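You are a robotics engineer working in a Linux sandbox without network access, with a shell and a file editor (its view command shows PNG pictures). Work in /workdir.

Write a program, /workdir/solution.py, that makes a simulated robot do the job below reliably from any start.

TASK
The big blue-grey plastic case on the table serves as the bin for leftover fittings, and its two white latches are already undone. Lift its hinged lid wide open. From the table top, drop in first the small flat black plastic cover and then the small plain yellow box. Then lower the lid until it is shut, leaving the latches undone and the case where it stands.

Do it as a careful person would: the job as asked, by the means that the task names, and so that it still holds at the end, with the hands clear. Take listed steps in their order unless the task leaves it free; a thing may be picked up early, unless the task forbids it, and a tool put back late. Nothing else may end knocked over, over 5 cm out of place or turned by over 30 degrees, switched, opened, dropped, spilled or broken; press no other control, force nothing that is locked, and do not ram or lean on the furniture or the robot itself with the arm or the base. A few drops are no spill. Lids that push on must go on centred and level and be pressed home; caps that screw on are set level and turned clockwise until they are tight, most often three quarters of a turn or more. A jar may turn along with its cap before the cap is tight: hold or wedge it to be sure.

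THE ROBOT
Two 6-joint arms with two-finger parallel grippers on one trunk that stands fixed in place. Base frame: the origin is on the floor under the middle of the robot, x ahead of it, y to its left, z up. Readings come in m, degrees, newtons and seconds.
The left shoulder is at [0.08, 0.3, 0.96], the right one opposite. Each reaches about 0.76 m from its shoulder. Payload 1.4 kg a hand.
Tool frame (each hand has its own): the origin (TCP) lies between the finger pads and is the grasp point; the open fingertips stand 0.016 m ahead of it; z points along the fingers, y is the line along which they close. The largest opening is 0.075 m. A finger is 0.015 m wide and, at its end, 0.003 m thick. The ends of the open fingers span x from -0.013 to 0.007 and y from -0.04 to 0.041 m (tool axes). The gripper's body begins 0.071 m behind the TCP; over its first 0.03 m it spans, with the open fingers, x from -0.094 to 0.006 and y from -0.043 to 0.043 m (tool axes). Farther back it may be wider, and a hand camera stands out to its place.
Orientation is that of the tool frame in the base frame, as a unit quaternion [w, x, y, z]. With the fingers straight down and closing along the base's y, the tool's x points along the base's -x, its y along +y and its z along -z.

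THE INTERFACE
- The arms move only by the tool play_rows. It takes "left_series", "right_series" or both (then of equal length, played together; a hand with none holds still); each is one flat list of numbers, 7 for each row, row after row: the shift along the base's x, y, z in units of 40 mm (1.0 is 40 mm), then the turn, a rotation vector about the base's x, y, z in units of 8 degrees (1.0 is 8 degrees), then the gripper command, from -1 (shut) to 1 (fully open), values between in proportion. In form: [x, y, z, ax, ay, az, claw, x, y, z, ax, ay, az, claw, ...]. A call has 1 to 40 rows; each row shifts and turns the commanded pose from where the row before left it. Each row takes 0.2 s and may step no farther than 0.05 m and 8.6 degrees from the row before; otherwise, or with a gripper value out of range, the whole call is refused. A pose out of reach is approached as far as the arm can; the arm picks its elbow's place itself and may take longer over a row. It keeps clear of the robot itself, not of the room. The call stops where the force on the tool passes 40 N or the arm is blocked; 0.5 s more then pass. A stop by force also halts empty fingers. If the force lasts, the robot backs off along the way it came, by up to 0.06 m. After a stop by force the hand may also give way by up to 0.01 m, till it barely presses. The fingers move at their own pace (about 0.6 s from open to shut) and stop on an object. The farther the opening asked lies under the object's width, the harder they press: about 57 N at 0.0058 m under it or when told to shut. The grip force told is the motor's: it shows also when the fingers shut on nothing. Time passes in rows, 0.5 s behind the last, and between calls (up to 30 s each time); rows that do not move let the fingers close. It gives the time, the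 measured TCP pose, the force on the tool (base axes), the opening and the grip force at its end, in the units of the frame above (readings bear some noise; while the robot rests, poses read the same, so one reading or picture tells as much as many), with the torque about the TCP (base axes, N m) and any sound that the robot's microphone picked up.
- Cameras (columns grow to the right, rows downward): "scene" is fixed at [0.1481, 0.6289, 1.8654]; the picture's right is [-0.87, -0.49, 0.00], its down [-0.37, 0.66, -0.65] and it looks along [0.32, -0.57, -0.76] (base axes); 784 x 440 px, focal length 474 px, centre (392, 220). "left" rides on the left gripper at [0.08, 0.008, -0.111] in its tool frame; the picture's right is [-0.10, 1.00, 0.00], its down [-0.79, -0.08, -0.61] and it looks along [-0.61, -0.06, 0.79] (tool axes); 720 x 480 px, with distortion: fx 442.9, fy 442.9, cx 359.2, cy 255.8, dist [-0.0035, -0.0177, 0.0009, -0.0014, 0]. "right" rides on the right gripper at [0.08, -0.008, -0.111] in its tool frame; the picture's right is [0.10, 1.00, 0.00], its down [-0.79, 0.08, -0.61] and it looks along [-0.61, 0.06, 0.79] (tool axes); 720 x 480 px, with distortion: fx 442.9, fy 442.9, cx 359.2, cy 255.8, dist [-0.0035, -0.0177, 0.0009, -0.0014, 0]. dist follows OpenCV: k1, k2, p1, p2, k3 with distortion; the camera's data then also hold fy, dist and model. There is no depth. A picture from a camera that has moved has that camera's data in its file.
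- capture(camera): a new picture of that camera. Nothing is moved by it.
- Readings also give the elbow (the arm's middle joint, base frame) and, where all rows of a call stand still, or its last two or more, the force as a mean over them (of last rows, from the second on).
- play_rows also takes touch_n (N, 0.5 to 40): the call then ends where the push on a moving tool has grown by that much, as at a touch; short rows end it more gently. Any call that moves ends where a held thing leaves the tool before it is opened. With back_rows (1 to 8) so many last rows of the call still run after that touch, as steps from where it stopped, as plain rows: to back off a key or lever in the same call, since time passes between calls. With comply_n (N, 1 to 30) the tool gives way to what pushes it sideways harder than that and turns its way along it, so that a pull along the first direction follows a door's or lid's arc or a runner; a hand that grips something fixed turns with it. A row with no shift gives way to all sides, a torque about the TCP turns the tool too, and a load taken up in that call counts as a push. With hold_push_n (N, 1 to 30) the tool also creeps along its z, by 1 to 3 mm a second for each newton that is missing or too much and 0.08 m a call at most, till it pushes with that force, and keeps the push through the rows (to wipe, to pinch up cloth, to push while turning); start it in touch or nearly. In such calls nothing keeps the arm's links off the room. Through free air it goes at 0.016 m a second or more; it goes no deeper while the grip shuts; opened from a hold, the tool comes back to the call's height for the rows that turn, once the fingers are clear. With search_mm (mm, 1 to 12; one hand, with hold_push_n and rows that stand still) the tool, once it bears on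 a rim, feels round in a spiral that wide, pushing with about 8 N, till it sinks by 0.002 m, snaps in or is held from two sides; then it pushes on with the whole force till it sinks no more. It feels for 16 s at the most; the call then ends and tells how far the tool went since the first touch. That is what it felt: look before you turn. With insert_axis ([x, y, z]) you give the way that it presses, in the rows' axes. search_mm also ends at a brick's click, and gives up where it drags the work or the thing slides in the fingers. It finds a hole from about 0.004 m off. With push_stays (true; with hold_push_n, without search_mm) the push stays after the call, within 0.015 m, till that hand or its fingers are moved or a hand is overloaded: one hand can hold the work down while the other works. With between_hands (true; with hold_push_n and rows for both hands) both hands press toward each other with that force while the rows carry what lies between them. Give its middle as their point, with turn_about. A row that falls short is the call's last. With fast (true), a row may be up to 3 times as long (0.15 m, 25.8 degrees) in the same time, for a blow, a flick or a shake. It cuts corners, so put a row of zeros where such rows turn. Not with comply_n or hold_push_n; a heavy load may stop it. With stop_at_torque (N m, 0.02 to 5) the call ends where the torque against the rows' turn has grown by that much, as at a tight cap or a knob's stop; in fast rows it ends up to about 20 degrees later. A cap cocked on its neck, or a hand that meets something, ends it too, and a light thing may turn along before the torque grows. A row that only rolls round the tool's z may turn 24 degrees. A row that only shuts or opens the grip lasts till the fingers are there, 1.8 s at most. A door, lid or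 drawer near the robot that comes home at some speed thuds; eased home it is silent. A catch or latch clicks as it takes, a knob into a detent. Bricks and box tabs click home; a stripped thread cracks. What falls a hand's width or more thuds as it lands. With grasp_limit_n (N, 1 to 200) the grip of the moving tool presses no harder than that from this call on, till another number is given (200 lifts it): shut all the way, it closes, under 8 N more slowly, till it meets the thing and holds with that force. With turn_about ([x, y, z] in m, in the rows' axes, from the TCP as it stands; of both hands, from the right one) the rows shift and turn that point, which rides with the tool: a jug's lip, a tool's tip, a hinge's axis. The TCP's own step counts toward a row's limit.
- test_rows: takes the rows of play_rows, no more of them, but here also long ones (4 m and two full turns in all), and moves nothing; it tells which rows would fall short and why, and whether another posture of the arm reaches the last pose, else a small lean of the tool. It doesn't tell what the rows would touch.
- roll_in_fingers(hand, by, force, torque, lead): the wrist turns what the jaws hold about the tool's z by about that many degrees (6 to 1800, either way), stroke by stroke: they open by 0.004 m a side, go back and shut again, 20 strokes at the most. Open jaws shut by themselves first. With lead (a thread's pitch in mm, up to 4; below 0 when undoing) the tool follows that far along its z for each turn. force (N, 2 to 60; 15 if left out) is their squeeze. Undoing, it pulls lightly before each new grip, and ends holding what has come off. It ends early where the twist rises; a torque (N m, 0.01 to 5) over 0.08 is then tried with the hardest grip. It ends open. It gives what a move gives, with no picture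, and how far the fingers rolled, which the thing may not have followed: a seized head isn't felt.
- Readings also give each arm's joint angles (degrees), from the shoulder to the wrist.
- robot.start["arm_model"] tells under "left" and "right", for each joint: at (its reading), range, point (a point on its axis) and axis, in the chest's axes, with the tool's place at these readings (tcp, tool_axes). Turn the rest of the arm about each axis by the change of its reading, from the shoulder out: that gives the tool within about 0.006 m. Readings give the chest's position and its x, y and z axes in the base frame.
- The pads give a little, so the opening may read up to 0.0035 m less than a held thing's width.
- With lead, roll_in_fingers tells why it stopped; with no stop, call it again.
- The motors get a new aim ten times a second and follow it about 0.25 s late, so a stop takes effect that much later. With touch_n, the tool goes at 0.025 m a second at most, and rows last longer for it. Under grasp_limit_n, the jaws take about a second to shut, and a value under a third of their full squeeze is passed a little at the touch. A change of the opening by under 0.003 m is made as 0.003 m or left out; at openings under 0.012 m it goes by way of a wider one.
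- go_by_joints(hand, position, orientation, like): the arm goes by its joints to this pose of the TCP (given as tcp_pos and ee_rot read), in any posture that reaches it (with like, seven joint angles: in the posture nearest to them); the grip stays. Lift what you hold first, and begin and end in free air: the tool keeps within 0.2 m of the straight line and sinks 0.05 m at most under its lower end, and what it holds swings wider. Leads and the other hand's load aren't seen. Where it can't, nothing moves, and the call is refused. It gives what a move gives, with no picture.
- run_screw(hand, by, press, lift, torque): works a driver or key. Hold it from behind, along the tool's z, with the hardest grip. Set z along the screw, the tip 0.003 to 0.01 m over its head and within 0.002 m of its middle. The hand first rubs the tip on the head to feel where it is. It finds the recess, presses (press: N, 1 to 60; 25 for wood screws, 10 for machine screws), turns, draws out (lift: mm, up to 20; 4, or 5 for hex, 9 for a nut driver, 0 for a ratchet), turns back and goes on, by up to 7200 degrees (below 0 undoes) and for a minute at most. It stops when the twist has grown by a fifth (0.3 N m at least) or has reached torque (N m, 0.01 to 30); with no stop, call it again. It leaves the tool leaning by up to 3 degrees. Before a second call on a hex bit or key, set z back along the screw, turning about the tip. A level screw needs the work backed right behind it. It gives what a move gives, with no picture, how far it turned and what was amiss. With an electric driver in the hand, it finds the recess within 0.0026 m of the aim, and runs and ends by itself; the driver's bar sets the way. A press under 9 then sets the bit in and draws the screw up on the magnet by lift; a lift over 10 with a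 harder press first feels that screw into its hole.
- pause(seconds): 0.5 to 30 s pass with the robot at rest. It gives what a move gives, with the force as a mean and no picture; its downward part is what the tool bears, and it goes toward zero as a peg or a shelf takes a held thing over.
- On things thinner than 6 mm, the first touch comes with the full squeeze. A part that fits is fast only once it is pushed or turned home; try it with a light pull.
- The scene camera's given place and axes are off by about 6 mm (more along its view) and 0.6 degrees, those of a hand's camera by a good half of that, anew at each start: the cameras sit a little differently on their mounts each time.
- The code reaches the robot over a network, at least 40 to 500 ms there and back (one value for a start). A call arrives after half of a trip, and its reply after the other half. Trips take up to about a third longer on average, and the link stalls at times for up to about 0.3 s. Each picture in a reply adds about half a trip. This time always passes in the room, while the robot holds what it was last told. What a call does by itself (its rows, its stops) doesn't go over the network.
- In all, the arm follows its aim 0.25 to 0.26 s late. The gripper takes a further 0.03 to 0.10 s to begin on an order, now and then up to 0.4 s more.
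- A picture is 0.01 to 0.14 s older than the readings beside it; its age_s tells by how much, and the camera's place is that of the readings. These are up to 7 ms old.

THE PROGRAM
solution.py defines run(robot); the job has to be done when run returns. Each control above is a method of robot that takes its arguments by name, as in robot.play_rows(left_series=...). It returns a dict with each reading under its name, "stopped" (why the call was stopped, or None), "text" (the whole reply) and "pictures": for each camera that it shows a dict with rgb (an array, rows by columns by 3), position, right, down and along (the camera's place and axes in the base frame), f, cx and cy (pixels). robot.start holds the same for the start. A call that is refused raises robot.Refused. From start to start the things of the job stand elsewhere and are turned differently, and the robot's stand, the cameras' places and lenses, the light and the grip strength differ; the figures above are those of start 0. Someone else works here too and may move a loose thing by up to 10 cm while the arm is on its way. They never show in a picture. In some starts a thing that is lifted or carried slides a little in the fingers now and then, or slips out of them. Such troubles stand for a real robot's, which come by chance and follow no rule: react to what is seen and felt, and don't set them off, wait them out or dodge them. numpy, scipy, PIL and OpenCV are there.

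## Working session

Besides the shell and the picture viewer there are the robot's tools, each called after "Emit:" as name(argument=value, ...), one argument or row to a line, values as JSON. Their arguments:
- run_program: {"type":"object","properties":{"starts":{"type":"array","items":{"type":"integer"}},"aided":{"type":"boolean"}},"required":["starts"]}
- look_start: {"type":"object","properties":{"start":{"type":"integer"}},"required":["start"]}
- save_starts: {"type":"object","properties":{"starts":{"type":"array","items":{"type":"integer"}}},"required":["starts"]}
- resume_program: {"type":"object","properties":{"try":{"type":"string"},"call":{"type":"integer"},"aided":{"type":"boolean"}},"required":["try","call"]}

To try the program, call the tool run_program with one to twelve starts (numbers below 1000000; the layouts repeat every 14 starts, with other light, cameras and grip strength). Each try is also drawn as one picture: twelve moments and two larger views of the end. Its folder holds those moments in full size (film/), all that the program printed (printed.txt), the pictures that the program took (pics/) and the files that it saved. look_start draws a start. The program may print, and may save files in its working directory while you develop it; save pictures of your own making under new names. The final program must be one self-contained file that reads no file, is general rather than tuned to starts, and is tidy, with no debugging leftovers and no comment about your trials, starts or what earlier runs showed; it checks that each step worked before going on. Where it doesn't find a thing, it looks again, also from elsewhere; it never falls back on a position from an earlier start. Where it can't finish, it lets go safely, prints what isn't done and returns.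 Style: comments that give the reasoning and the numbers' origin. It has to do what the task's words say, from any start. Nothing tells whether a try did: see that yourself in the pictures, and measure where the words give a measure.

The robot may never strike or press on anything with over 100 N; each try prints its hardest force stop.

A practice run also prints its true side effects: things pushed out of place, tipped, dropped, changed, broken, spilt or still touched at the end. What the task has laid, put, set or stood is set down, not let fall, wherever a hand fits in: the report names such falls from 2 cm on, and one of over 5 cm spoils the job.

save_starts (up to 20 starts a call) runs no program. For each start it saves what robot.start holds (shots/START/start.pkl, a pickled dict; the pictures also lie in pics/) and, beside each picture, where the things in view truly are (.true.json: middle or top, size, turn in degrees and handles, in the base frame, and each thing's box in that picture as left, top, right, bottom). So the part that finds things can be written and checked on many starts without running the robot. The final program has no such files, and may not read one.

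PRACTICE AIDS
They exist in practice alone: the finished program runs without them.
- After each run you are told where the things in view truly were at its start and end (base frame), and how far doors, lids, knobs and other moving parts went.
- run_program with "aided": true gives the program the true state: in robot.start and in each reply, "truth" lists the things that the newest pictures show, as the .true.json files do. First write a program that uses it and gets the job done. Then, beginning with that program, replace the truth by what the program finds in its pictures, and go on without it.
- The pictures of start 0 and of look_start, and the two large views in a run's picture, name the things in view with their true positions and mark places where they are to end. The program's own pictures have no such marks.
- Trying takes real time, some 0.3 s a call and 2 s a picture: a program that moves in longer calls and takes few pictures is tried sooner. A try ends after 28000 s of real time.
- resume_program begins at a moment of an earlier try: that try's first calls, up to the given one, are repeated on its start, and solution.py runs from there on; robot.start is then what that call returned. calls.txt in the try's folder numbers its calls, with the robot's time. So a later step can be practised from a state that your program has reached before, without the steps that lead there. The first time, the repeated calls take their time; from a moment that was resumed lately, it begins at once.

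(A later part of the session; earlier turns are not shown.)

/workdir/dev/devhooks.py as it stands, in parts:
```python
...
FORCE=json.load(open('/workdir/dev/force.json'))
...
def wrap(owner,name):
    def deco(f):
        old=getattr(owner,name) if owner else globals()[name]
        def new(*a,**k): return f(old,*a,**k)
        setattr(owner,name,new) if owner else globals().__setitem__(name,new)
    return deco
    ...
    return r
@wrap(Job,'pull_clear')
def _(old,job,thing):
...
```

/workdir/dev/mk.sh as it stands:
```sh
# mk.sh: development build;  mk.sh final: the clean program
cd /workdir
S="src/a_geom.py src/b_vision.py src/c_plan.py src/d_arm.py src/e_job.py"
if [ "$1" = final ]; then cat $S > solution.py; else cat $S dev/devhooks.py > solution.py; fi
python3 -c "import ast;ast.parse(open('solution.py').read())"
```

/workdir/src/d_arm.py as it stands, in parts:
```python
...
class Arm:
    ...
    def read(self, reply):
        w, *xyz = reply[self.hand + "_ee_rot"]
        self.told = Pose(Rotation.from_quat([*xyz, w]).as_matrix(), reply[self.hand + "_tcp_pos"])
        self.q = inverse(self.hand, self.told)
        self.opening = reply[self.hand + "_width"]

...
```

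Emit:
run_program(
  starts=[5018,5004,5003,5019,5005],
  aided=true,
)

```text
start 5018: the program ran to its end; ended at 423 s after 146 calls; force stops 0; side effects: none; picture: runs/027_start5018/film.png
truly, at the start (base frame, m): hinge case lid middle [0.57, 0.159, 0.994], turned to -0.0 degrees (shut 0.0, open 100.0); stay cover middle [0.488, -0.119, 0.888], turned -14.0 degrees; hinge case middle [0.57, 0.16, 0.93], turned -30.0 degrees; bit box middle [0.41, -0.01, 0.919], turned -180.0 degrees; hinge case right latch middle [0.574, -0.053, 0.952], turned to 80.0 degrees (shut 0.0, open 80.0); pipe bender lever middle [0.532, 0.592, 0.945], turned to 0.0 degrees (shut 0.0, open 100.0); hinge case left latch middle [0.384, 0.057, 0.952], turned to 80.0 degrees (shut 0.0, open 80.0); socket parts drawer middle [0.524, 0.157, 0.749], slid to 0.0 (shut 0.0, open 0.372); last length of the pipe in the bender middle [0.58, 0.574, 0.92], turned to 0.0 degrees (shut 0.0, open 30.0); breakers drawer middle [0.524, 0.612, 0.749], slid to 0.0 (shut 0.0, open 0.372); fourth length of the pipe in the bender middle [0.58, 0.658, 0.92], turned to 0.0 degrees (shut 0.0, open 23.0); small wall unit middle [0.41, -0.68, 0.725], turned -90.0 degrees; third length of the pipe in the bender middle [0.58, 0.681, 0.92], turned to 0.0 degrees (shut 0.0, open 23.0); second length of the pipe in the bender middle [0.58, 0.705, 0.92], turned to 0.0 degrees (shut 0.0, open 23.0)
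truly, at the end (base frame, m): hinge case lid middle [0.57, 0.159, 0.994], turned to -0.0 degrees (shut 0.0, open 100.0); stay cover middle [0.56, 0.115, 0.899], turned -52.0 degrees; hinge case middle [0.57, 0.16, 0.93], turned -30.0 degrees; bit box middle [0.454, 0.174, 0.911], turned 148.0 degrees; pipe bender lever middle [0.532, 0.592, 0.945], turned to 0.0 degrees (shut 0.0, open 100.0); cup hinge middle [0.509, 0.302, 0.895], turned -36.0 degrees; cup hinge middle [0.464, 0.224, 0.895], turned -28.0 degrees; last length of the pipe in the bender middle [0.58, 0.574, 0.92], turned to 0.0 degrees (shut 0.0, open 30.0); fourth length of the pipe in the bender middle [0.58, 0.658, 0.92], turned to 0.0 degrees (shut 0.0, open 23.0); third length of the pipe in the bender middle [0.58, 0.681, 0.92], turned to 0.0 degrees (shut 0.0, open 23.0); second length of the pipe in the bender middle [0.58, 0.705, 0.92], turned to 0.0 degrees (shut 0.0, open 23.0); hinge case left latch middle [0.384, 0.058, 0.952], turned to 80.0 degrees (shut 0.0, open 80.0); cup hinge middle [0.612, 0.241, 0.895], turned -24.0 degrees; small wall unit middle [0.41, -0.68, 0.725], turned -90.0 degrees; breakers drawer middle [0.524, 0.612, 0.749], slid to 0.0 (shut 0.0, open 0.372); cup hinge middle [0.568, 0.165, 0.895], turned -35.0 degrees
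truly, parts that move: hinge case lid turns from 0 (shut) to 100 (open) degrees: -0 at the start, -0 to 95.1 on the way, -0 at the end; hinge case right latch turns from 0 (shut) to 80 (open) degrees: 80 at the start, 80 to 80 on the way, 80 at the end; pipe bender lever turns from 0 (shut) to 100 (open) degrees: 0 at the start, 0 to 0 on the way, 0 at the end; hinge case left latch turns from 0 (shut) to 80 (open) degrees: 80 at the start, 80 to 80 on the way, 80 at the end; socket parts drawer slides from 0 (shut) to 372 (open) mm: 0 at the start, 0 to 0 on the way, 0 at the end; last length of the pipe in the bender turns from 0 (shut) to 30 (open) degrees: 0 at the start, 0 to 0 on the way, 0 at the end; breakers drawer slides from 0 (shut) to 372 (open) mm: 0 at the start, 0 to 0 on the way, 0 at the end; fourth length of the pipe in the bender turns from 0 (shut) to 23 (open) degrees: 0 at the start, 0 to 0 on the way, 0 at the end
Done: the cover and the box are in the case, and its lid is shut.

start 5004: the program ran to its end; ended at 417 s after 139 calls; force stops 0; side effects: none; picture: runs/027_start5004/film.png
truly, at the start (base frame, m): hinge case lid middle [0.57, 0.159, 0.994], turned to -0.0 degrees (shut 0.0, open 100.0); stay cover middle [0.488, -0.119, 0.888], turned -14.0 degrees; hinge case middle [0.57, 0.16, 0.93], turned -30.0 degrees; bit box middle [0.41, -0.01, 0.919], turned -180.0 degrees; hinge case right latch middle [0.574, -0.053, 0.952], turned to 80.0 degrees (shut 0.0, open 80.0); pipe bender lever middle [0.532, 0.592, 0.945], turned to 0.0 degrees (shut 0.0, open 100.0); hinge case left latch middle [0.384, 0.057, 0.952], turned to 80.0 degrees (shut 0.0, open 80.0); socket parts drawer middle [0.524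, 0.157, 0.749], slid to 0.0 (shut 0.0, open 0.372); last length of the pipe in the bender middle [0.58, 0.574, 0.92], turned to 0.0 degrees (shut 0.0, open 30.0); breakers drawer middle [0.524, 0.612, 0.749], slid to 0.0 (shut 0.0, open 0.372); fourth length of the pipe in the bender middle [0.58, 0.658, 0.92], turned to 0.0 degrees (shut 0.0, open 23.0); small wall unit middle [0.41, -0.68, 0.725], turned -90.0 degrees; pipe bender roller middle [0.556, 0.71, 0.92], turned to 0.0 degrees (shut 0.0, open 360.0)
truly, at the end (base frame, m): hinge case lid middle [0.57, 0.159, 0.994], turned to -0.0 degrees (shut 0.0, open 100.0); stay cover middle [0.603, 0.14, 0.913], turned -39.0 degrees; hinge case middle [0.57, 0.16, 0.93], turned -30.0 degrees; bit box middle [0.453, 0.164, 0.912], turned 165.0 degrees; pipe bender lever middle [0.532, 0.592, 0.945], turned to 0.0 degrees (shut 0.0, open 100.0); cup hinge middle [0.509, 0.302, 0.895], turned -36.0 degrees; cup hinge middle [0.464, 0.224, 0.895], turned -28.0 degrees; last length of the pipe in the bender middle [0.58, 0.574, 0.92], turned to 0.0 degrees (shut 0.0, open 30.0); fourth length of the pipe in the bender middle [0.58, 0.658, 0.92], turned to 0.0 degrees (shut 0.0, open 23.0); pipe bender roller middle [0.556, 0.71, 0.92], turned to 0.0 degrees (shut 0.0, open 360.0); cup hinge middle [0.612, 0.242, 0.895], turned -24.0 degrees; hinge case left latch middle [0.384, 0.058, 0.952], turned to 80.0 degrees (shut 0.0, open 80.0); small wall unit middle [0.41, -0.68, 0.725], turned -90.0 degrees; cup hinge middle [0.568, 0.165, 0.895], turned -35.0 degrees
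truly, parts that move: hinge case lid turns from 0 (shut) to 100 (open) degrees: -0 at the start, -0 to 98 on the way, -0 at the end; hinge case right latch turns from 0 (shut) to 80 (open) degrees: 80 at the start, 80 to 80 on the way, 80 at the end; pipe bender lever turns from 0 (shut) to 100 (open) degrees: 0 at the start, 0 to 0 on the way, 0 at the end; hinge case left latch turns from 0 (shut) to 80 (open) degrees: 80 at the start, 80 to 80 on the way, 80 at the end; socket parts drawer slides from 0 (shut) to 372 (open) mm: 0 at the start, 0 to 0 on the way, 0 at the end; last length of the pipe in the bender turns from 0 (shut) to 30 (open) degrees: 0 at the start, 0 to 0 on the way, 0 at the end; breakers drawer slides from 0 (shut) to 372 (open) mm: 0 at the start, 0 to 0 on the way, 0 at the end; fourth length of the pipe in the bender turns from 0 (shut) to 23 (open) degrees: 0 at the start, 0 to 0 on the way, 0 at the end
Done: the cover and the box are in the case, and its lid is shut.

start 5003: the program ran to its end; ended at 405 s after 165 calls; force stops 0; side effects: none; picture: runs/027_start5003/film.png
truly, at the start (base frame, m): hinge case lid middle [0.57, 0.109, 0.994], turned to -0.0 degrees (shut 0.0, open 100.0); stay cover middle [0.553, -0.163, 0.888], turned -30.0 degrees; hinge case middle [0.57, 0.11, 0.93], turned -30.0 degrees; bit box middle [0.41, -0.06, 0.919], turned -180.0 degrees; hinge case right latch middle [0.574, -0.103, 0.952], turned to 80.0 degrees (shut 0.0, open 80.0); hinge case left latch middle [0.384, 0.007, 0.952], turned to 80.0 degrees (shut 0.0, open 80.0); socket parts drawer middle [0.524, 0.107, 0.749], slid to 0.0 (shut 0.0, open 0.372); pipe bender lever middle [0.532, 0.542, 0.945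], turned to 0.0 degrees (shut 0.0, open 100.0); last length of the pipe in the bender middle [0.58, 0.524, 0.92], turned to 0.0 degrees (shut 0.0, open 30.0); breakers drawer middle [0.524, 0.562, 0.749], slid to 0.0 (shut 0.0, open 0.372); fourth length of the pipe in the bender middle [0.58, 0.608, 0.92], turned to 0.0 degrees (shut 0.0, open 23.0); third length of the pipe in the bender middle [0.58, 0.631, 0.92], turned to 0.0 degrees (shut 0.0, open 23.0)
truly, at the end (base frame, m): hinge case lid middle [0.572, 0.109, 0.994], turned to -0.0 degrees (shut 0.0, open 100.0); stay cover middle [0.508, 0.182, 0.906], turned -50.0 degrees; hinge case middle [0.572, 0.11, 0.93], turned -30.0 degrees; bit box middle [0.573, 0.052, 0.911], turned -55.0 degrees; pipe bender lever middle [0.532, 0.542, 0.945], turned to 0.0 degrees (shut 0.0, open 100.0); last length of the pipe in the bender middle [0.58, 0.524, 0.92], turned to 0.0 degrees (shut 0.0, open 30.0); cup hinge middle [0.511, 0.252, 0.895], turned -36.0 degrees; fourth length of the pipe in the bender middle [0.58, 0.608, 0.92], turned to 0.0 degrees (shut 0.0, open 23.0); cup hinge middle [0.466, 0.173, 0.895], turned -29.0 degrees; third length of the pipe in the bender middle [0.58, 0.631, 0.92], turned to 0.0 degrees (shut 0.0, open 23.0); cup hinge middle [0.421, 0.096, 0.895], turned -29.0 degrees; cup hinge middle [0.614, 0.191, 0.895], turned -24.0 degrees
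truly, parts that move: hinge case lid turns from 0 (shut) to 100 (open) degrees: -0 at the start, -0 to 96.2 on the way, -0 at the end; hinge case right latch turns from 0 (shut) to 80 (open) degrees: 80 at the start, 80 to 80 on the way, 80 at the end; hinge case left latch turns from 0 (shut) to 80 (open) degrees: 80 at the start, 80 to 80 on the way, 80 at the end; socket parts drawer slides from 0 (shut) to 372 (open) mm: 0 at the start, 0 to 0 on the way, 0 at the end; pipe bender lever turns from 0 (shut) to 100 (open) degrees: 0 at the start, 0 to 0 on the way, 0 at the end; last length of the pipe in the bender turns from 0 (shut) to 30 (open) degrees: 0 at the start, 0 to 0 on the way, 0 at the end; breakers drawer slides from 0 (shut) to 372 (open) mm: 0 at the start, 0 to 0 on the way, 0 at the end; fourth length of the pipe in the bender turns from 0 (shut) to 23 (open) degrees: 0 at the start, 0 to 0 on the way, 0 at the end
Done: the cover and the box are in the case, and its lid is shut.

start 5019: the program ran to its end; ended at 485 s after 170 calls; force stops 0; side effects: none; picture: runs/027_start5019/film.png
truly, at the start (base frame, m): hinge case lid middle [0.57, 0.159, 0.994], turned to -0.0 degrees (shut 0.0, open 100.0); stay cover middle [0.503, -0.121, 0.888], turned 116.0 degrees; hinge case middle [0.57, 0.16, 0.93], turned -30.0 degrees; bit box middle [0.41, -0.01, 0.919], turned -180.0 degrees; hinge case right latch middle [0.574, -0.053, 0.952], turned to 80.0 degrees (shut 0.0, open 80.0); pipe bender lever middle [0.532, 0.592, 0.945], turned to 0.0 degrees (shut 0.0, open 100.0); hinge case left latch middle [0.384, 0.057, 0.952], turned to 80.0 degrees (shut 0.0, open 80.0); socket parts drawer middle [0.524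, 0.157, 0.749], slid to 0.0 (shut 0.0, open 0.372); last length of the pipe in the bender middle [0.58, 0.574, 0.92], turned to 0.0 degrees (shut 0.0, open 30.0); breakers drawer middle [0.524, 0.612, 0.749], slid to 0.0 (shut 0.0, open 0.372); fourth length of the pipe in the bender middle [0.58, 0.658, 0.92], turned to 0.0 degrees (shut 0.0, open 23.0); small wall unit middle [0.41, -0.68, 0.725], turned -90.0 degrees; third length of the pipe in the bender middle [0.58, 0.681, 0.92], turned to 0.0 degrees (shut 0.0, open 23.0); second length of the pipe in the bender middle [0.58, 0.705, 0.92], turned to 0.0 degrees (shut 0.0, open 23.0)
truly, at the end (base frame, m): hinge case lid middle [0.57, 0.159, 0.994], turned to -0.0 degrees (shut 0.0, open 100.0); stay cover middle [0.556, 0.121, 0.904], turned 56.0 degrees; hinge case middle [0.57, 0.16, 0.93], turned -30.0 degrees; bit box middle [0.422, 0.168, 0.916], turned 134.0 degrees; pipe bender lever middle [0.532, 0.592, 0.945], turned to 0.0 degrees (shut 0.0, open 100.0); cup hinge middle [0.509, 0.302, 0.895], turned -36.0 degrees; last length of the pipe in the bender middle [0.58, 0.574, 0.92], turned to 0.0 degrees (shut 0.0, open 30.0); fourth length of the pipe in the bender middle [0.58, 0.658, 0.92], turned to 0.0 degrees (shut 0.0, open 23.0); third length of the pipe in the bender middle [0.58, 0.681, 0.92], turned to 0.0 degrees (shut 0.0, open 23.0); cup hinge middle [0.612, 0.241, 0.895], turned -24.0 degrees; second length of the pipe in the bender middle [0.58, 0.705, 0.92], turned to 0.0 degrees (shut 0.0, open 23.0); hinge case left latch middle [0.384, 0.058, 0.952], turned to 80.0 degrees (shut 0.0, open 80.0); cup hinge middle [0.568, 0.165, 0.895], turned -35.0 degrees; breakers drawer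 middle [0.524, 0.612, 0.749], slid to 0.0 (shut 0.0, open 0.372); small wall unit middle [0.41, -0.68, 0.725], turned -90.0 degrees
truly, parts that move: hinge case lid turns from 0 (shut) to 100 (open) degrees: -0 at the start, -0 to 97 on the way, -0 at the end; hinge case right latch turns from 0 (shut) to 80 (open) degrees: 80 at the start, 80 to 80 on the way, 80 at the end; pipe bender lever turns from 0 (shut) to 100 (open) degrees: 0 at the start, 0 to 0 on the way, 0 at the end; hinge case left latch turns from 0 (shut) to 80 (open) degrees: 80 at the start, 80 to 80 on the way, 80 at the end; socket parts drawer slides from 0 (shut) to 372 (open) mm: 0 at the start, 0 to 0 on the way, 0 at the end; last length of the pipe in the bender turns from 0 (shut) to 30 (open) degrees: 0 at the start, 0 to 0 on the way, 0 at the end; breakers drawer slides from 0 (shut) to 372 (open) mm: 0 at the start, 0 to 0 on the way, 0 at the end; fourth length of the pipe in the bender turns from 0 (shut) to 23 (open) degrees: 0 at the start, 0 to 0 on the way, 0 at the end
Done: the cover and the box are in the case, and its lid is shut.

start 5005: the program ran to its end; ended at 490 s after 211 calls; force stops 0; side effects: none; picture: runs/027_start5005/film.png
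truly, at the start (base frame, m): hinge case lid middle [0.57, 0.159, 0.994], turned to -0.0 degrees (shut 0.0, open 100.0); stay cover middle [0.503, -0.121, 0.888], turned 116.0 degrees; hinge case middle [0.57, 0.16, 0.93], turned -30.0 degrees; bit box middle [0.41, -0.01, 0.919], turned -180.0 degrees; hinge case right latch middle [0.574, -0.053, 0.952], turned to 80.0 degrees (shut 0.0, open 80.0); pipe bender lever middle [0.532, 0.592, 0.945], turned to 0.0 degrees (shut 0.0, open 100.0); hinge case left latch middle [0.384, 0.057, 0.952], turned to 80.0 degrees (shut 0.0, open 80.0); socket parts drawer middle [0.524, 0.157, 0.749], slid to 0.0 (shut 0.0, open 0.372); last length of the pipe in the bender middle [0.58, 0.574, 0.92], turned to 0.0 degrees (shut 0.0, open 30.0); breakers drawer middle [0.524, 0.612, 0.749], slid to 0.0 (shut 0.0, open 0.372); small wall unit middle [0.41, -0.68, 0.725], turned -90.0 degrees; pipe bender roller middle [0.556, 0.71, 0.92], turned to 0.0 degrees (shut 0.0, open 360.0)
truly, at the end (base frame, m): hinge case lid middle [0.57, 0.159, 0.994], turned to -0.0 degrees (shut 0.0, open 100.0); stay cover middle [0.527, 0.161, 0.905], turned 114.0 degrees; hinge case middle [0.57, 0.16, 0.93], turned -30.0 degrees; bit box middle [0.422, 0.188, 0.912], turned 103.0 degrees; pipe bender lever middle [0.532, 0.592, 0.945], turned to 0.0 degrees (shut 0.0, open 100.0); cup hinge middle [0.509, 0.302, 0.895], turned -36.0 degrees; cup hinge middle [0.464, 0.224, 0.895], turned -29.0 degrees; last length of the pipe in the bender middle [0.58, 0.574, 0.92], turned to 0.0 degrees (shut 0.0, open 30.0); cup hinge middle [0.42, 0.145, 0.895], turned -29.0 degrees; pipe bender roller middle [0.556, 0.71, 0.92], turned to 0.0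 degrees (shut 0.0, open 360.0); cup hinge middle [0.612, 0.241, 0.895], turned -24.0 degrees; hinge case left latch middle [0.384, 0.058, 0.952], turned to 80.0 degrees (shut 0.0, open 80.0); cup hinge middle [0.568, 0.164, 0.895], turned -35.0 degrees; small wall unit middle [0.41, -0.68, 0.725], turned -90.0 degrees
truly, parts that move: hinge case lid turns from 0 (shut) to 100 (open) degrees: -0 at the start, -0 to 95.4 on the way, -0 at the end; hinge case right latch turns from 0 (shut) to 80 (open) degrees: 80 at the start, 80 to 80 on the way, 80 at the end; pipe bender lever turns from 0 (shut) to 100 (open) degrees: 0 at the start, 0 to 0 on the way, 0 at the end; hinge case left latch turns from 0 (shut) to 80 (open) degrees: 80 at the start, 80 to 80 on the way, 80 at the end; socket parts drawer slides from 0 (shut) to 372 (open) mm: 0 at the start, 0 to 0 on the way, 0 at the end; last length of the pipe in the bender turns from 0 (shut) to 30 (open) degrees: 0 at the start, 0 to 0 on the way, 0 at the end; breakers drawer slides from 0 (shut) to 372 (open) mm: 0 at the start, 0 to 0 on the way, 0 at the end; pipe bender roller turns from 0 (shut) to 360 (open) degrees: 0 at the start, 0 to 0 on the way, 0 at the end
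The black cover is not where it was seen.
Done: the cover and the box are in the case, and its lid is shut.
```

```bash
cd /workdir; for s in 5018 5004 5003 5019 5005; do echo == $s; grep -E '^(PLAN|PRE|AT|REPLAN|GRIP|DRAG|STOP|LET)' runs/027_start$s/log.txt | grep -v 'GRIP 0.0' | cut -c1-130 | sed 's/, 0)$/)/' ; grep LOOK runs/027_start$s/log.txt | awk '{for(i=1;i<=NF;i++) if($i=="true" && $(i+1)>85) printf "%s ", $(i+1)}' | tr ' ' '\n' | uniq | tr '\n' ' '; echo; done
```

```text
== 5018
PLAN ('left', 15, 3, 40)
PRE 13 [ 3.  -1.6 -0.1  0.1] (0.96, 16, '[  71 -286    8]', -165, 'err', '[ 2 -3  0]', -1)
AT left elbow 35 32 [-1.1  1.   1.3]
GRIP 39.6
GRIP 39.6
PLAN ('right', 6, 39, 42)
PRE 16 [ 0.2  0.6 -0.2 -0.5] (1.0, 78, '[ -55 -227   39]', 29, 'err', '[-1  0  0]', -1)
AT right elbow 54 55 [0.9 1.1 0.4]
GRIP 41.9
GRIP 41.9
95.1 
== 5004
PLAN ('left', 14, 3, 40)
PRE 13 [ 2.6 -8.8 11.4  0.3] (0.93, 16, '[  75 -290   19]', -164, 'err', '[ 6 -8 11]', 0)
AT left elbow 38 28 [ 1.2 -2.   3.3]
GRIP 39.6
GRIP 39.6
PLAN ('right', 6, 39, 42)
PRE 16 [ 0.2 -0.5 -0.3 -1. ] (1.0, 78, '[ -56 -228   39]', 30, 'err', '[-2 -1  0]', 0)
AT right elbow 52 54 [ 1.6 -0.1  2.5]
GRIP 41.8
GRIP 41.8
97.4 
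== 5003
PLAN ('left', 98, 3, 40)
PRE 14 [ 2.1  1.3 -2.1 -0.6] (0.94, 16, '[ 124 -246    6]', -1, 'err', '[ 3 -1 -2]', -1)
AT right elbow 48 47 [ 0.2 -0.4  7.5]
DRAG right asked [-70.   0.   0.] went [-51.9   3.8   0.1] aim-told [-24.5  -4.6 -20.1] [8.3 1.4 6.2]
DRAG right asked [-70.   0.   0.] went [-69.7   1.2  -0.1] aim-told [-25.1  -6.1 -18. ] [-1.  -1.5  3. ]
PLAN ('right', 10, 27, 40)
PRE 17 [ 1.5 -1.3 -1.5 -0.1] (1.0, 16, '[  73 -277    6]', 179, 'err', '[ 4 -2 -2]', 0)
AT right elbow 61 62 [6.  2.9 3.7]
GRIP 39.6
GRIP 39.6
PLAN ('right', 11, 24, 42)
PRE 20 [-4.   1.2 -2.4  0.1] (1.0, 78, '[ -57 -228   37]', 30, 'err', '[-3 -1 -2]', 0)
AT right elbow 73 75 [ 0.3 -0.5  0.4]
GRIP 42.8
GRIP 42.8
95.8 95.9 96.1 
== 5019
PLAN ('left', 51, 3, 40)
PRE 14 [2.2 2.4 0.3 0.5] (1.0, 16, '[  84 -279    8]', 147, 'err', '[ 2 -3  0]', 1)
AT right elbow 50 49 [3.7 0.9 8.1]
DRAG right asked [-35.   0.   0.] went [-16.3   2.9  -0.1] aim-told [-19.5  -2.9 -16.5] [9.5 1.9 5.1]
DRAG right asked [-35.   0.   0.] went [-34.8   1.   -0.2] aim-told [-19.7  -4.1 -14.8] [-2.4 -2.1  3. ]
PLAN ('right', 2, 47, 40)
PRE 17 [ 0.8  4.4 -5.8  0.4] (0.8, 16, '[  54 -294    2]', 146, 'err', '[ 2 -2 -6]', 0)
AT right elbow 49 49 [ 4.3  3.1 14.2]
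GRIP 39.8
GRIP 39.5
PLAN ('right', 6, 39, 42)
PRE 20 [ 2.2 -0.7  1.3  0.2] (1.0, 78, '[ -54 -230   40]', 30, 'err', '[ 0 -3  1]', 0)
AT right elbow 49 48 [1.1 1.  1.3]
GRIP 41.9
GRIP 41.9
96.4 
== 5005
PLAN ('left', 50, 3, 40)
PRE 14 [ 3.5 -7.2  0.1 -0.9] (-0.27, 16, '[  89 -287    8]', 145, 'err', '[ 53 -72   0]', -1)
PLAN ('right', 78, 30, 40)
PRE 17 [ 1.3  4.8 -0.8 -0.9] (1.0, 16, '[  38 -216    7]', 146, 'err', '[ 2 -1 -1]', 0)
AT right elbow 43 40 [9.1 4.9 8. ]
DRAG right asked [-18.1 -67.6   0. ] went [ -8.5 -56.   -0.6] aim-told [-12.3 -13.2 -14.9] [8.2 4.8 4.9]
DRAG right asked [-18.1 -67.6   0. ] went [-17.  -68.1  -1.2] aim-told [-13.7 -12.5 -12.7] [-2.3 -0.4  1.4]
PLAN ('left', 44, 3, 40)
PRE 20 [ 1.5  0.2 -0.7  0.1] (1.0, 16, '[  56 -280    7]', 146, 'err', '[ 1 -2 -1]', 0)
AT right elbow 50 49 [1.2 0.4 5.9]
DRAG right asked [-30.3 -17.5   0. ] went [-15.1  -9.4  -0.4] aim-told [-17.7  -9.7 -14.7] [8.  4.7 5.5]
DRAG right asked [-30.3 -17.5   0. ] went [-30.9 -18.3  -0.2] aim-told [-17.2  -8.8 -13.2] [7.2 3.6 5. ]
PLAN ('right', 3, 41, 40)
PRE 23 [-0.9 -2.5  0.5 -0.2] (0.95, 16, '[  40 -304    8]', 146, 'err', '[ 1 -1  0]', 0)
AT right elbow 53 54 [-1.8 -0.8 -0.6]
GRIP 39.7
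GRIP 39.4
PLAN ('right', 6, 46, 42)
PRE 26 [-0.1 -0.3  1.5 -0.4] (1.0, 78, '[ -53 -227   40]', 32, 'err', '[ 0 -2  1]', 0)
AT right elbow 48 48 [-4.3 -3.7 -1.1]
GRIP 41.8
GRIP 41.8
95.3 95.4 
```

```bash
cd /workdir; python3 - <<'EOF'
s=open('dev/devhooks.py').read()
if "no_elbow" not in s:
    s=s.replace("@wrap(Job,'pull_clear')","""@wrap(None,'tightness')
def _(old,hand,ways,points,obstacles):
    c=old(hand,ways,points,obstacles)
    if FORCE.get('no_elbow'): c=c-0.001*np.maximum(36-ways[...,2].min(-1),0)+0.002*np.maximum(ways[...,2].min(-1)-25,0)*(hand=='left')*(ways.shape[1]==7)*0.1
    return c
@wrap(Job,'pull_clear')""")
    open('dev/devhooks.py','w').write(s)
EOF
echo '{"no_elbow":1}' > dev/force.json; bash dev/mk.sh
```

```text
(no output)
```

Emit:
run_program(
  starts=[5004],
  aided=true,
)

```text
start 5004: the program ran to its end; ended at 438 s after 153 calls; force stops 0; side effects: none; picture: runs/028_start5004/film.png
truly, at the start (base frame, m): hinge case lid middle [0.57, 0.159, 0.994], turned to -0.0 degrees (shut 0.0, open 100.0); stay cover middle [0.488, -0.119, 0.888], turned -14.0 degrees; hinge case middle [0.57, 0.16, 0.93], turned -30.0 degrees; bit box middle [0.41, -0.01, 0.919], turned -180.0 degrees; hinge case right latch middle [0.574, -0.053, 0.952], turned to 80.0 degrees (shut 0.0, open 80.0); pipe bender lever middle [0.532, 0.592, 0.945], turned to 0.0 degrees (shut 0.0, open 100.0); hinge case left latch middle [0.384, 0.057, 0.952], turned to 80.0 degrees (shut 0.0, open 80.0); socket parts drawer middle [0.524, 0.157, 0.749], slid to 0.0 (shut 0.0, open 0.372); last length of the pipe in the bender middle [0.58, 0.574, 0.92], turned to 0.0 degrees (shut 0.0, open 30.0); breakers drawer middle [0.524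, 0.612, 0.749], slid to 0.0 (shut 0.0, open 0.372); fourth length of the pipe in the bender middle [0.58, 0.658, 0.92], turned to 0.0 degrees (shut 0.0, open 23.0); small wall unit middle [0.41, -0.68, 0.725], turned -90.0 degrees; pipe bender roller middle [0.556, 0.71, 0.92], turned to 0.0 degrees (shut 0.0, open 360.0)
truly, at the end (base frame, m): hinge case lid middle [0.57, 0.159, 0.994], turned to -0.0 degrees (shut 0.0, open 100.0); stay cover middle [0.583, 0.104, 0.895], turned -52.0 degrees; hinge case middle [0.57, 0.16, 0.93], turned -30.0 degrees; bit box middle [0.494, 0.142, 0.912], turned 142.0 degrees; pipe bender lever middle [0.532, 0.592, 0.945], turned to 0.0 degrees (shut 0.0, open 100.0); cup hinge middle [0.509, 0.302, 0.895], turned -36.0 degrees; cup hinge middle [0.464, 0.224, 0.895], turned -28.0 degrees; last length of the pipe in the bender middle [0.58, 0.574, 0.92], turned to 0.0 degrees (shut 0.0, open 30.0); cup hinge middle [0.419, 0.146, 0.895], turned -29.0 degrees; fourth length of the pipe in the bender middle [0.58, 0.658, 0.92], turned to 0.0 degrees (shut 0.0, open 23.0); pipe bender roller middle [0.556, 0.71, 0.92], turned to 0.0 degrees (shut 0.0, open 360.0); cup hinge middle [0.612, 0.242, 0.895], turned -24.0 degrees; hinge case left latch middle [0.384, 0.058, 0.952], turned to 80.0 degrees (shut 0.0, open 80.0); small wall unit middle [0.41, -0.68, 0.725], turned -90.0 degrees; cup hinge middle [0.57, 0.166, 0.895], turned -40.0 degrees
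truly, parts that move: hinge case lid turns from 0 (shut) to 100 (open) degrees: -0 at the start, -0 to 97.6 on the way, -0 at the end; hinge case right latch turns from 0 (shut) to 80 (open) degrees: 80 at the start, 80 to 80 on the way, 80 at the end; pipe bender lever turns from 0 (shut) to 100 (open) degrees: 0 at the start, 0 to 0 on the way, 0 at the end; hinge case left latch turns from 0 (shut) to 80 (open) degrees: 80 at the start, 80 to 80 on the way, 80 at the end; socket parts drawer slides from 0 (shut) to 372 (open) mm: 0 at the start, 0 to 0 on the way, 0 at the end; last length of the pipe in the bender turns from 0 (shut) to 30 (open) degrees: 0 at the start, 0 to 0 on the way, 0 at the end; breakers drawer slides from 0 (shut) to 372 (open) mm: 0 at the start, 0 to 0 on the way, 0 at the end; fourth length of the pipe in the bender turns from 0 (shut) to 23 (open) degrees: 0 at the start, 0 to 0 on the way, 0 at the end
Done: the cover and the box are in the case, and its lid is shut.
```

```bash
cd /workdir; echo '{}' > dev/force.json; d=$(ls -d runs/*_start5004 | tail -1); echo $d; grep -E '^(PLAN|PRE|AT|REPLAN|GRIP|DRAG|STOP|LET)' $d/log.txt | cut -c1-130
```

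```text
runs/028_start5004
PLAN ('left', 13, 5, 40)
PRE 13 [  2.2 -10.4  10.2   0.2] (0.92, 16, '[  76 -292   18]', -164, 'err', '[ 8 -9 10]', 0, 0)
REPLAN
PLAN ('left', 14, 5, 40)
PRE 14 [-2.6  3.5  1.3  0.4] (0.97, 16, '[  70 -289    9]', -164, 'err', '[ 1 -6  1]', 0, 0)
AT left elbow 27 29 [-0.9 -0.3  1.4]
GRIP 39.6
GRIP 39.6
GRIP 0.0
PLAN ('right', 8, 31, 42)
PRE 17 [ 0.6  0.7 -2.5 -0. ] (1.0, 78, '[ -58 -226   37]', 30, 'err', '[-4  1 -2]', 0, 0)
AT right elbow 53 55 [-7.2 -5.8 -2. ]
GRIP 41.8
GRIP 41.8
GRIP 0.0
```

```bash
cd /workdir; cat dev/force.json; bash dev/mk.sh final; md5sum solution.py; rm -rf old/v6; cp -r src old/v6; grep -n "development\|truth\|open(" solution.py; awk 'length>112' solution.py; python3 -m pyflakes solution.py 2>&1 | head
```

```text
{}
3d0b7d107474db698f2bb14a1d50e2b8  solution.py
1201:    def swing_open(self):
1237:                self.swing_open()
1446:        self.swing_open()
python3.13: No module named pyflakes
```

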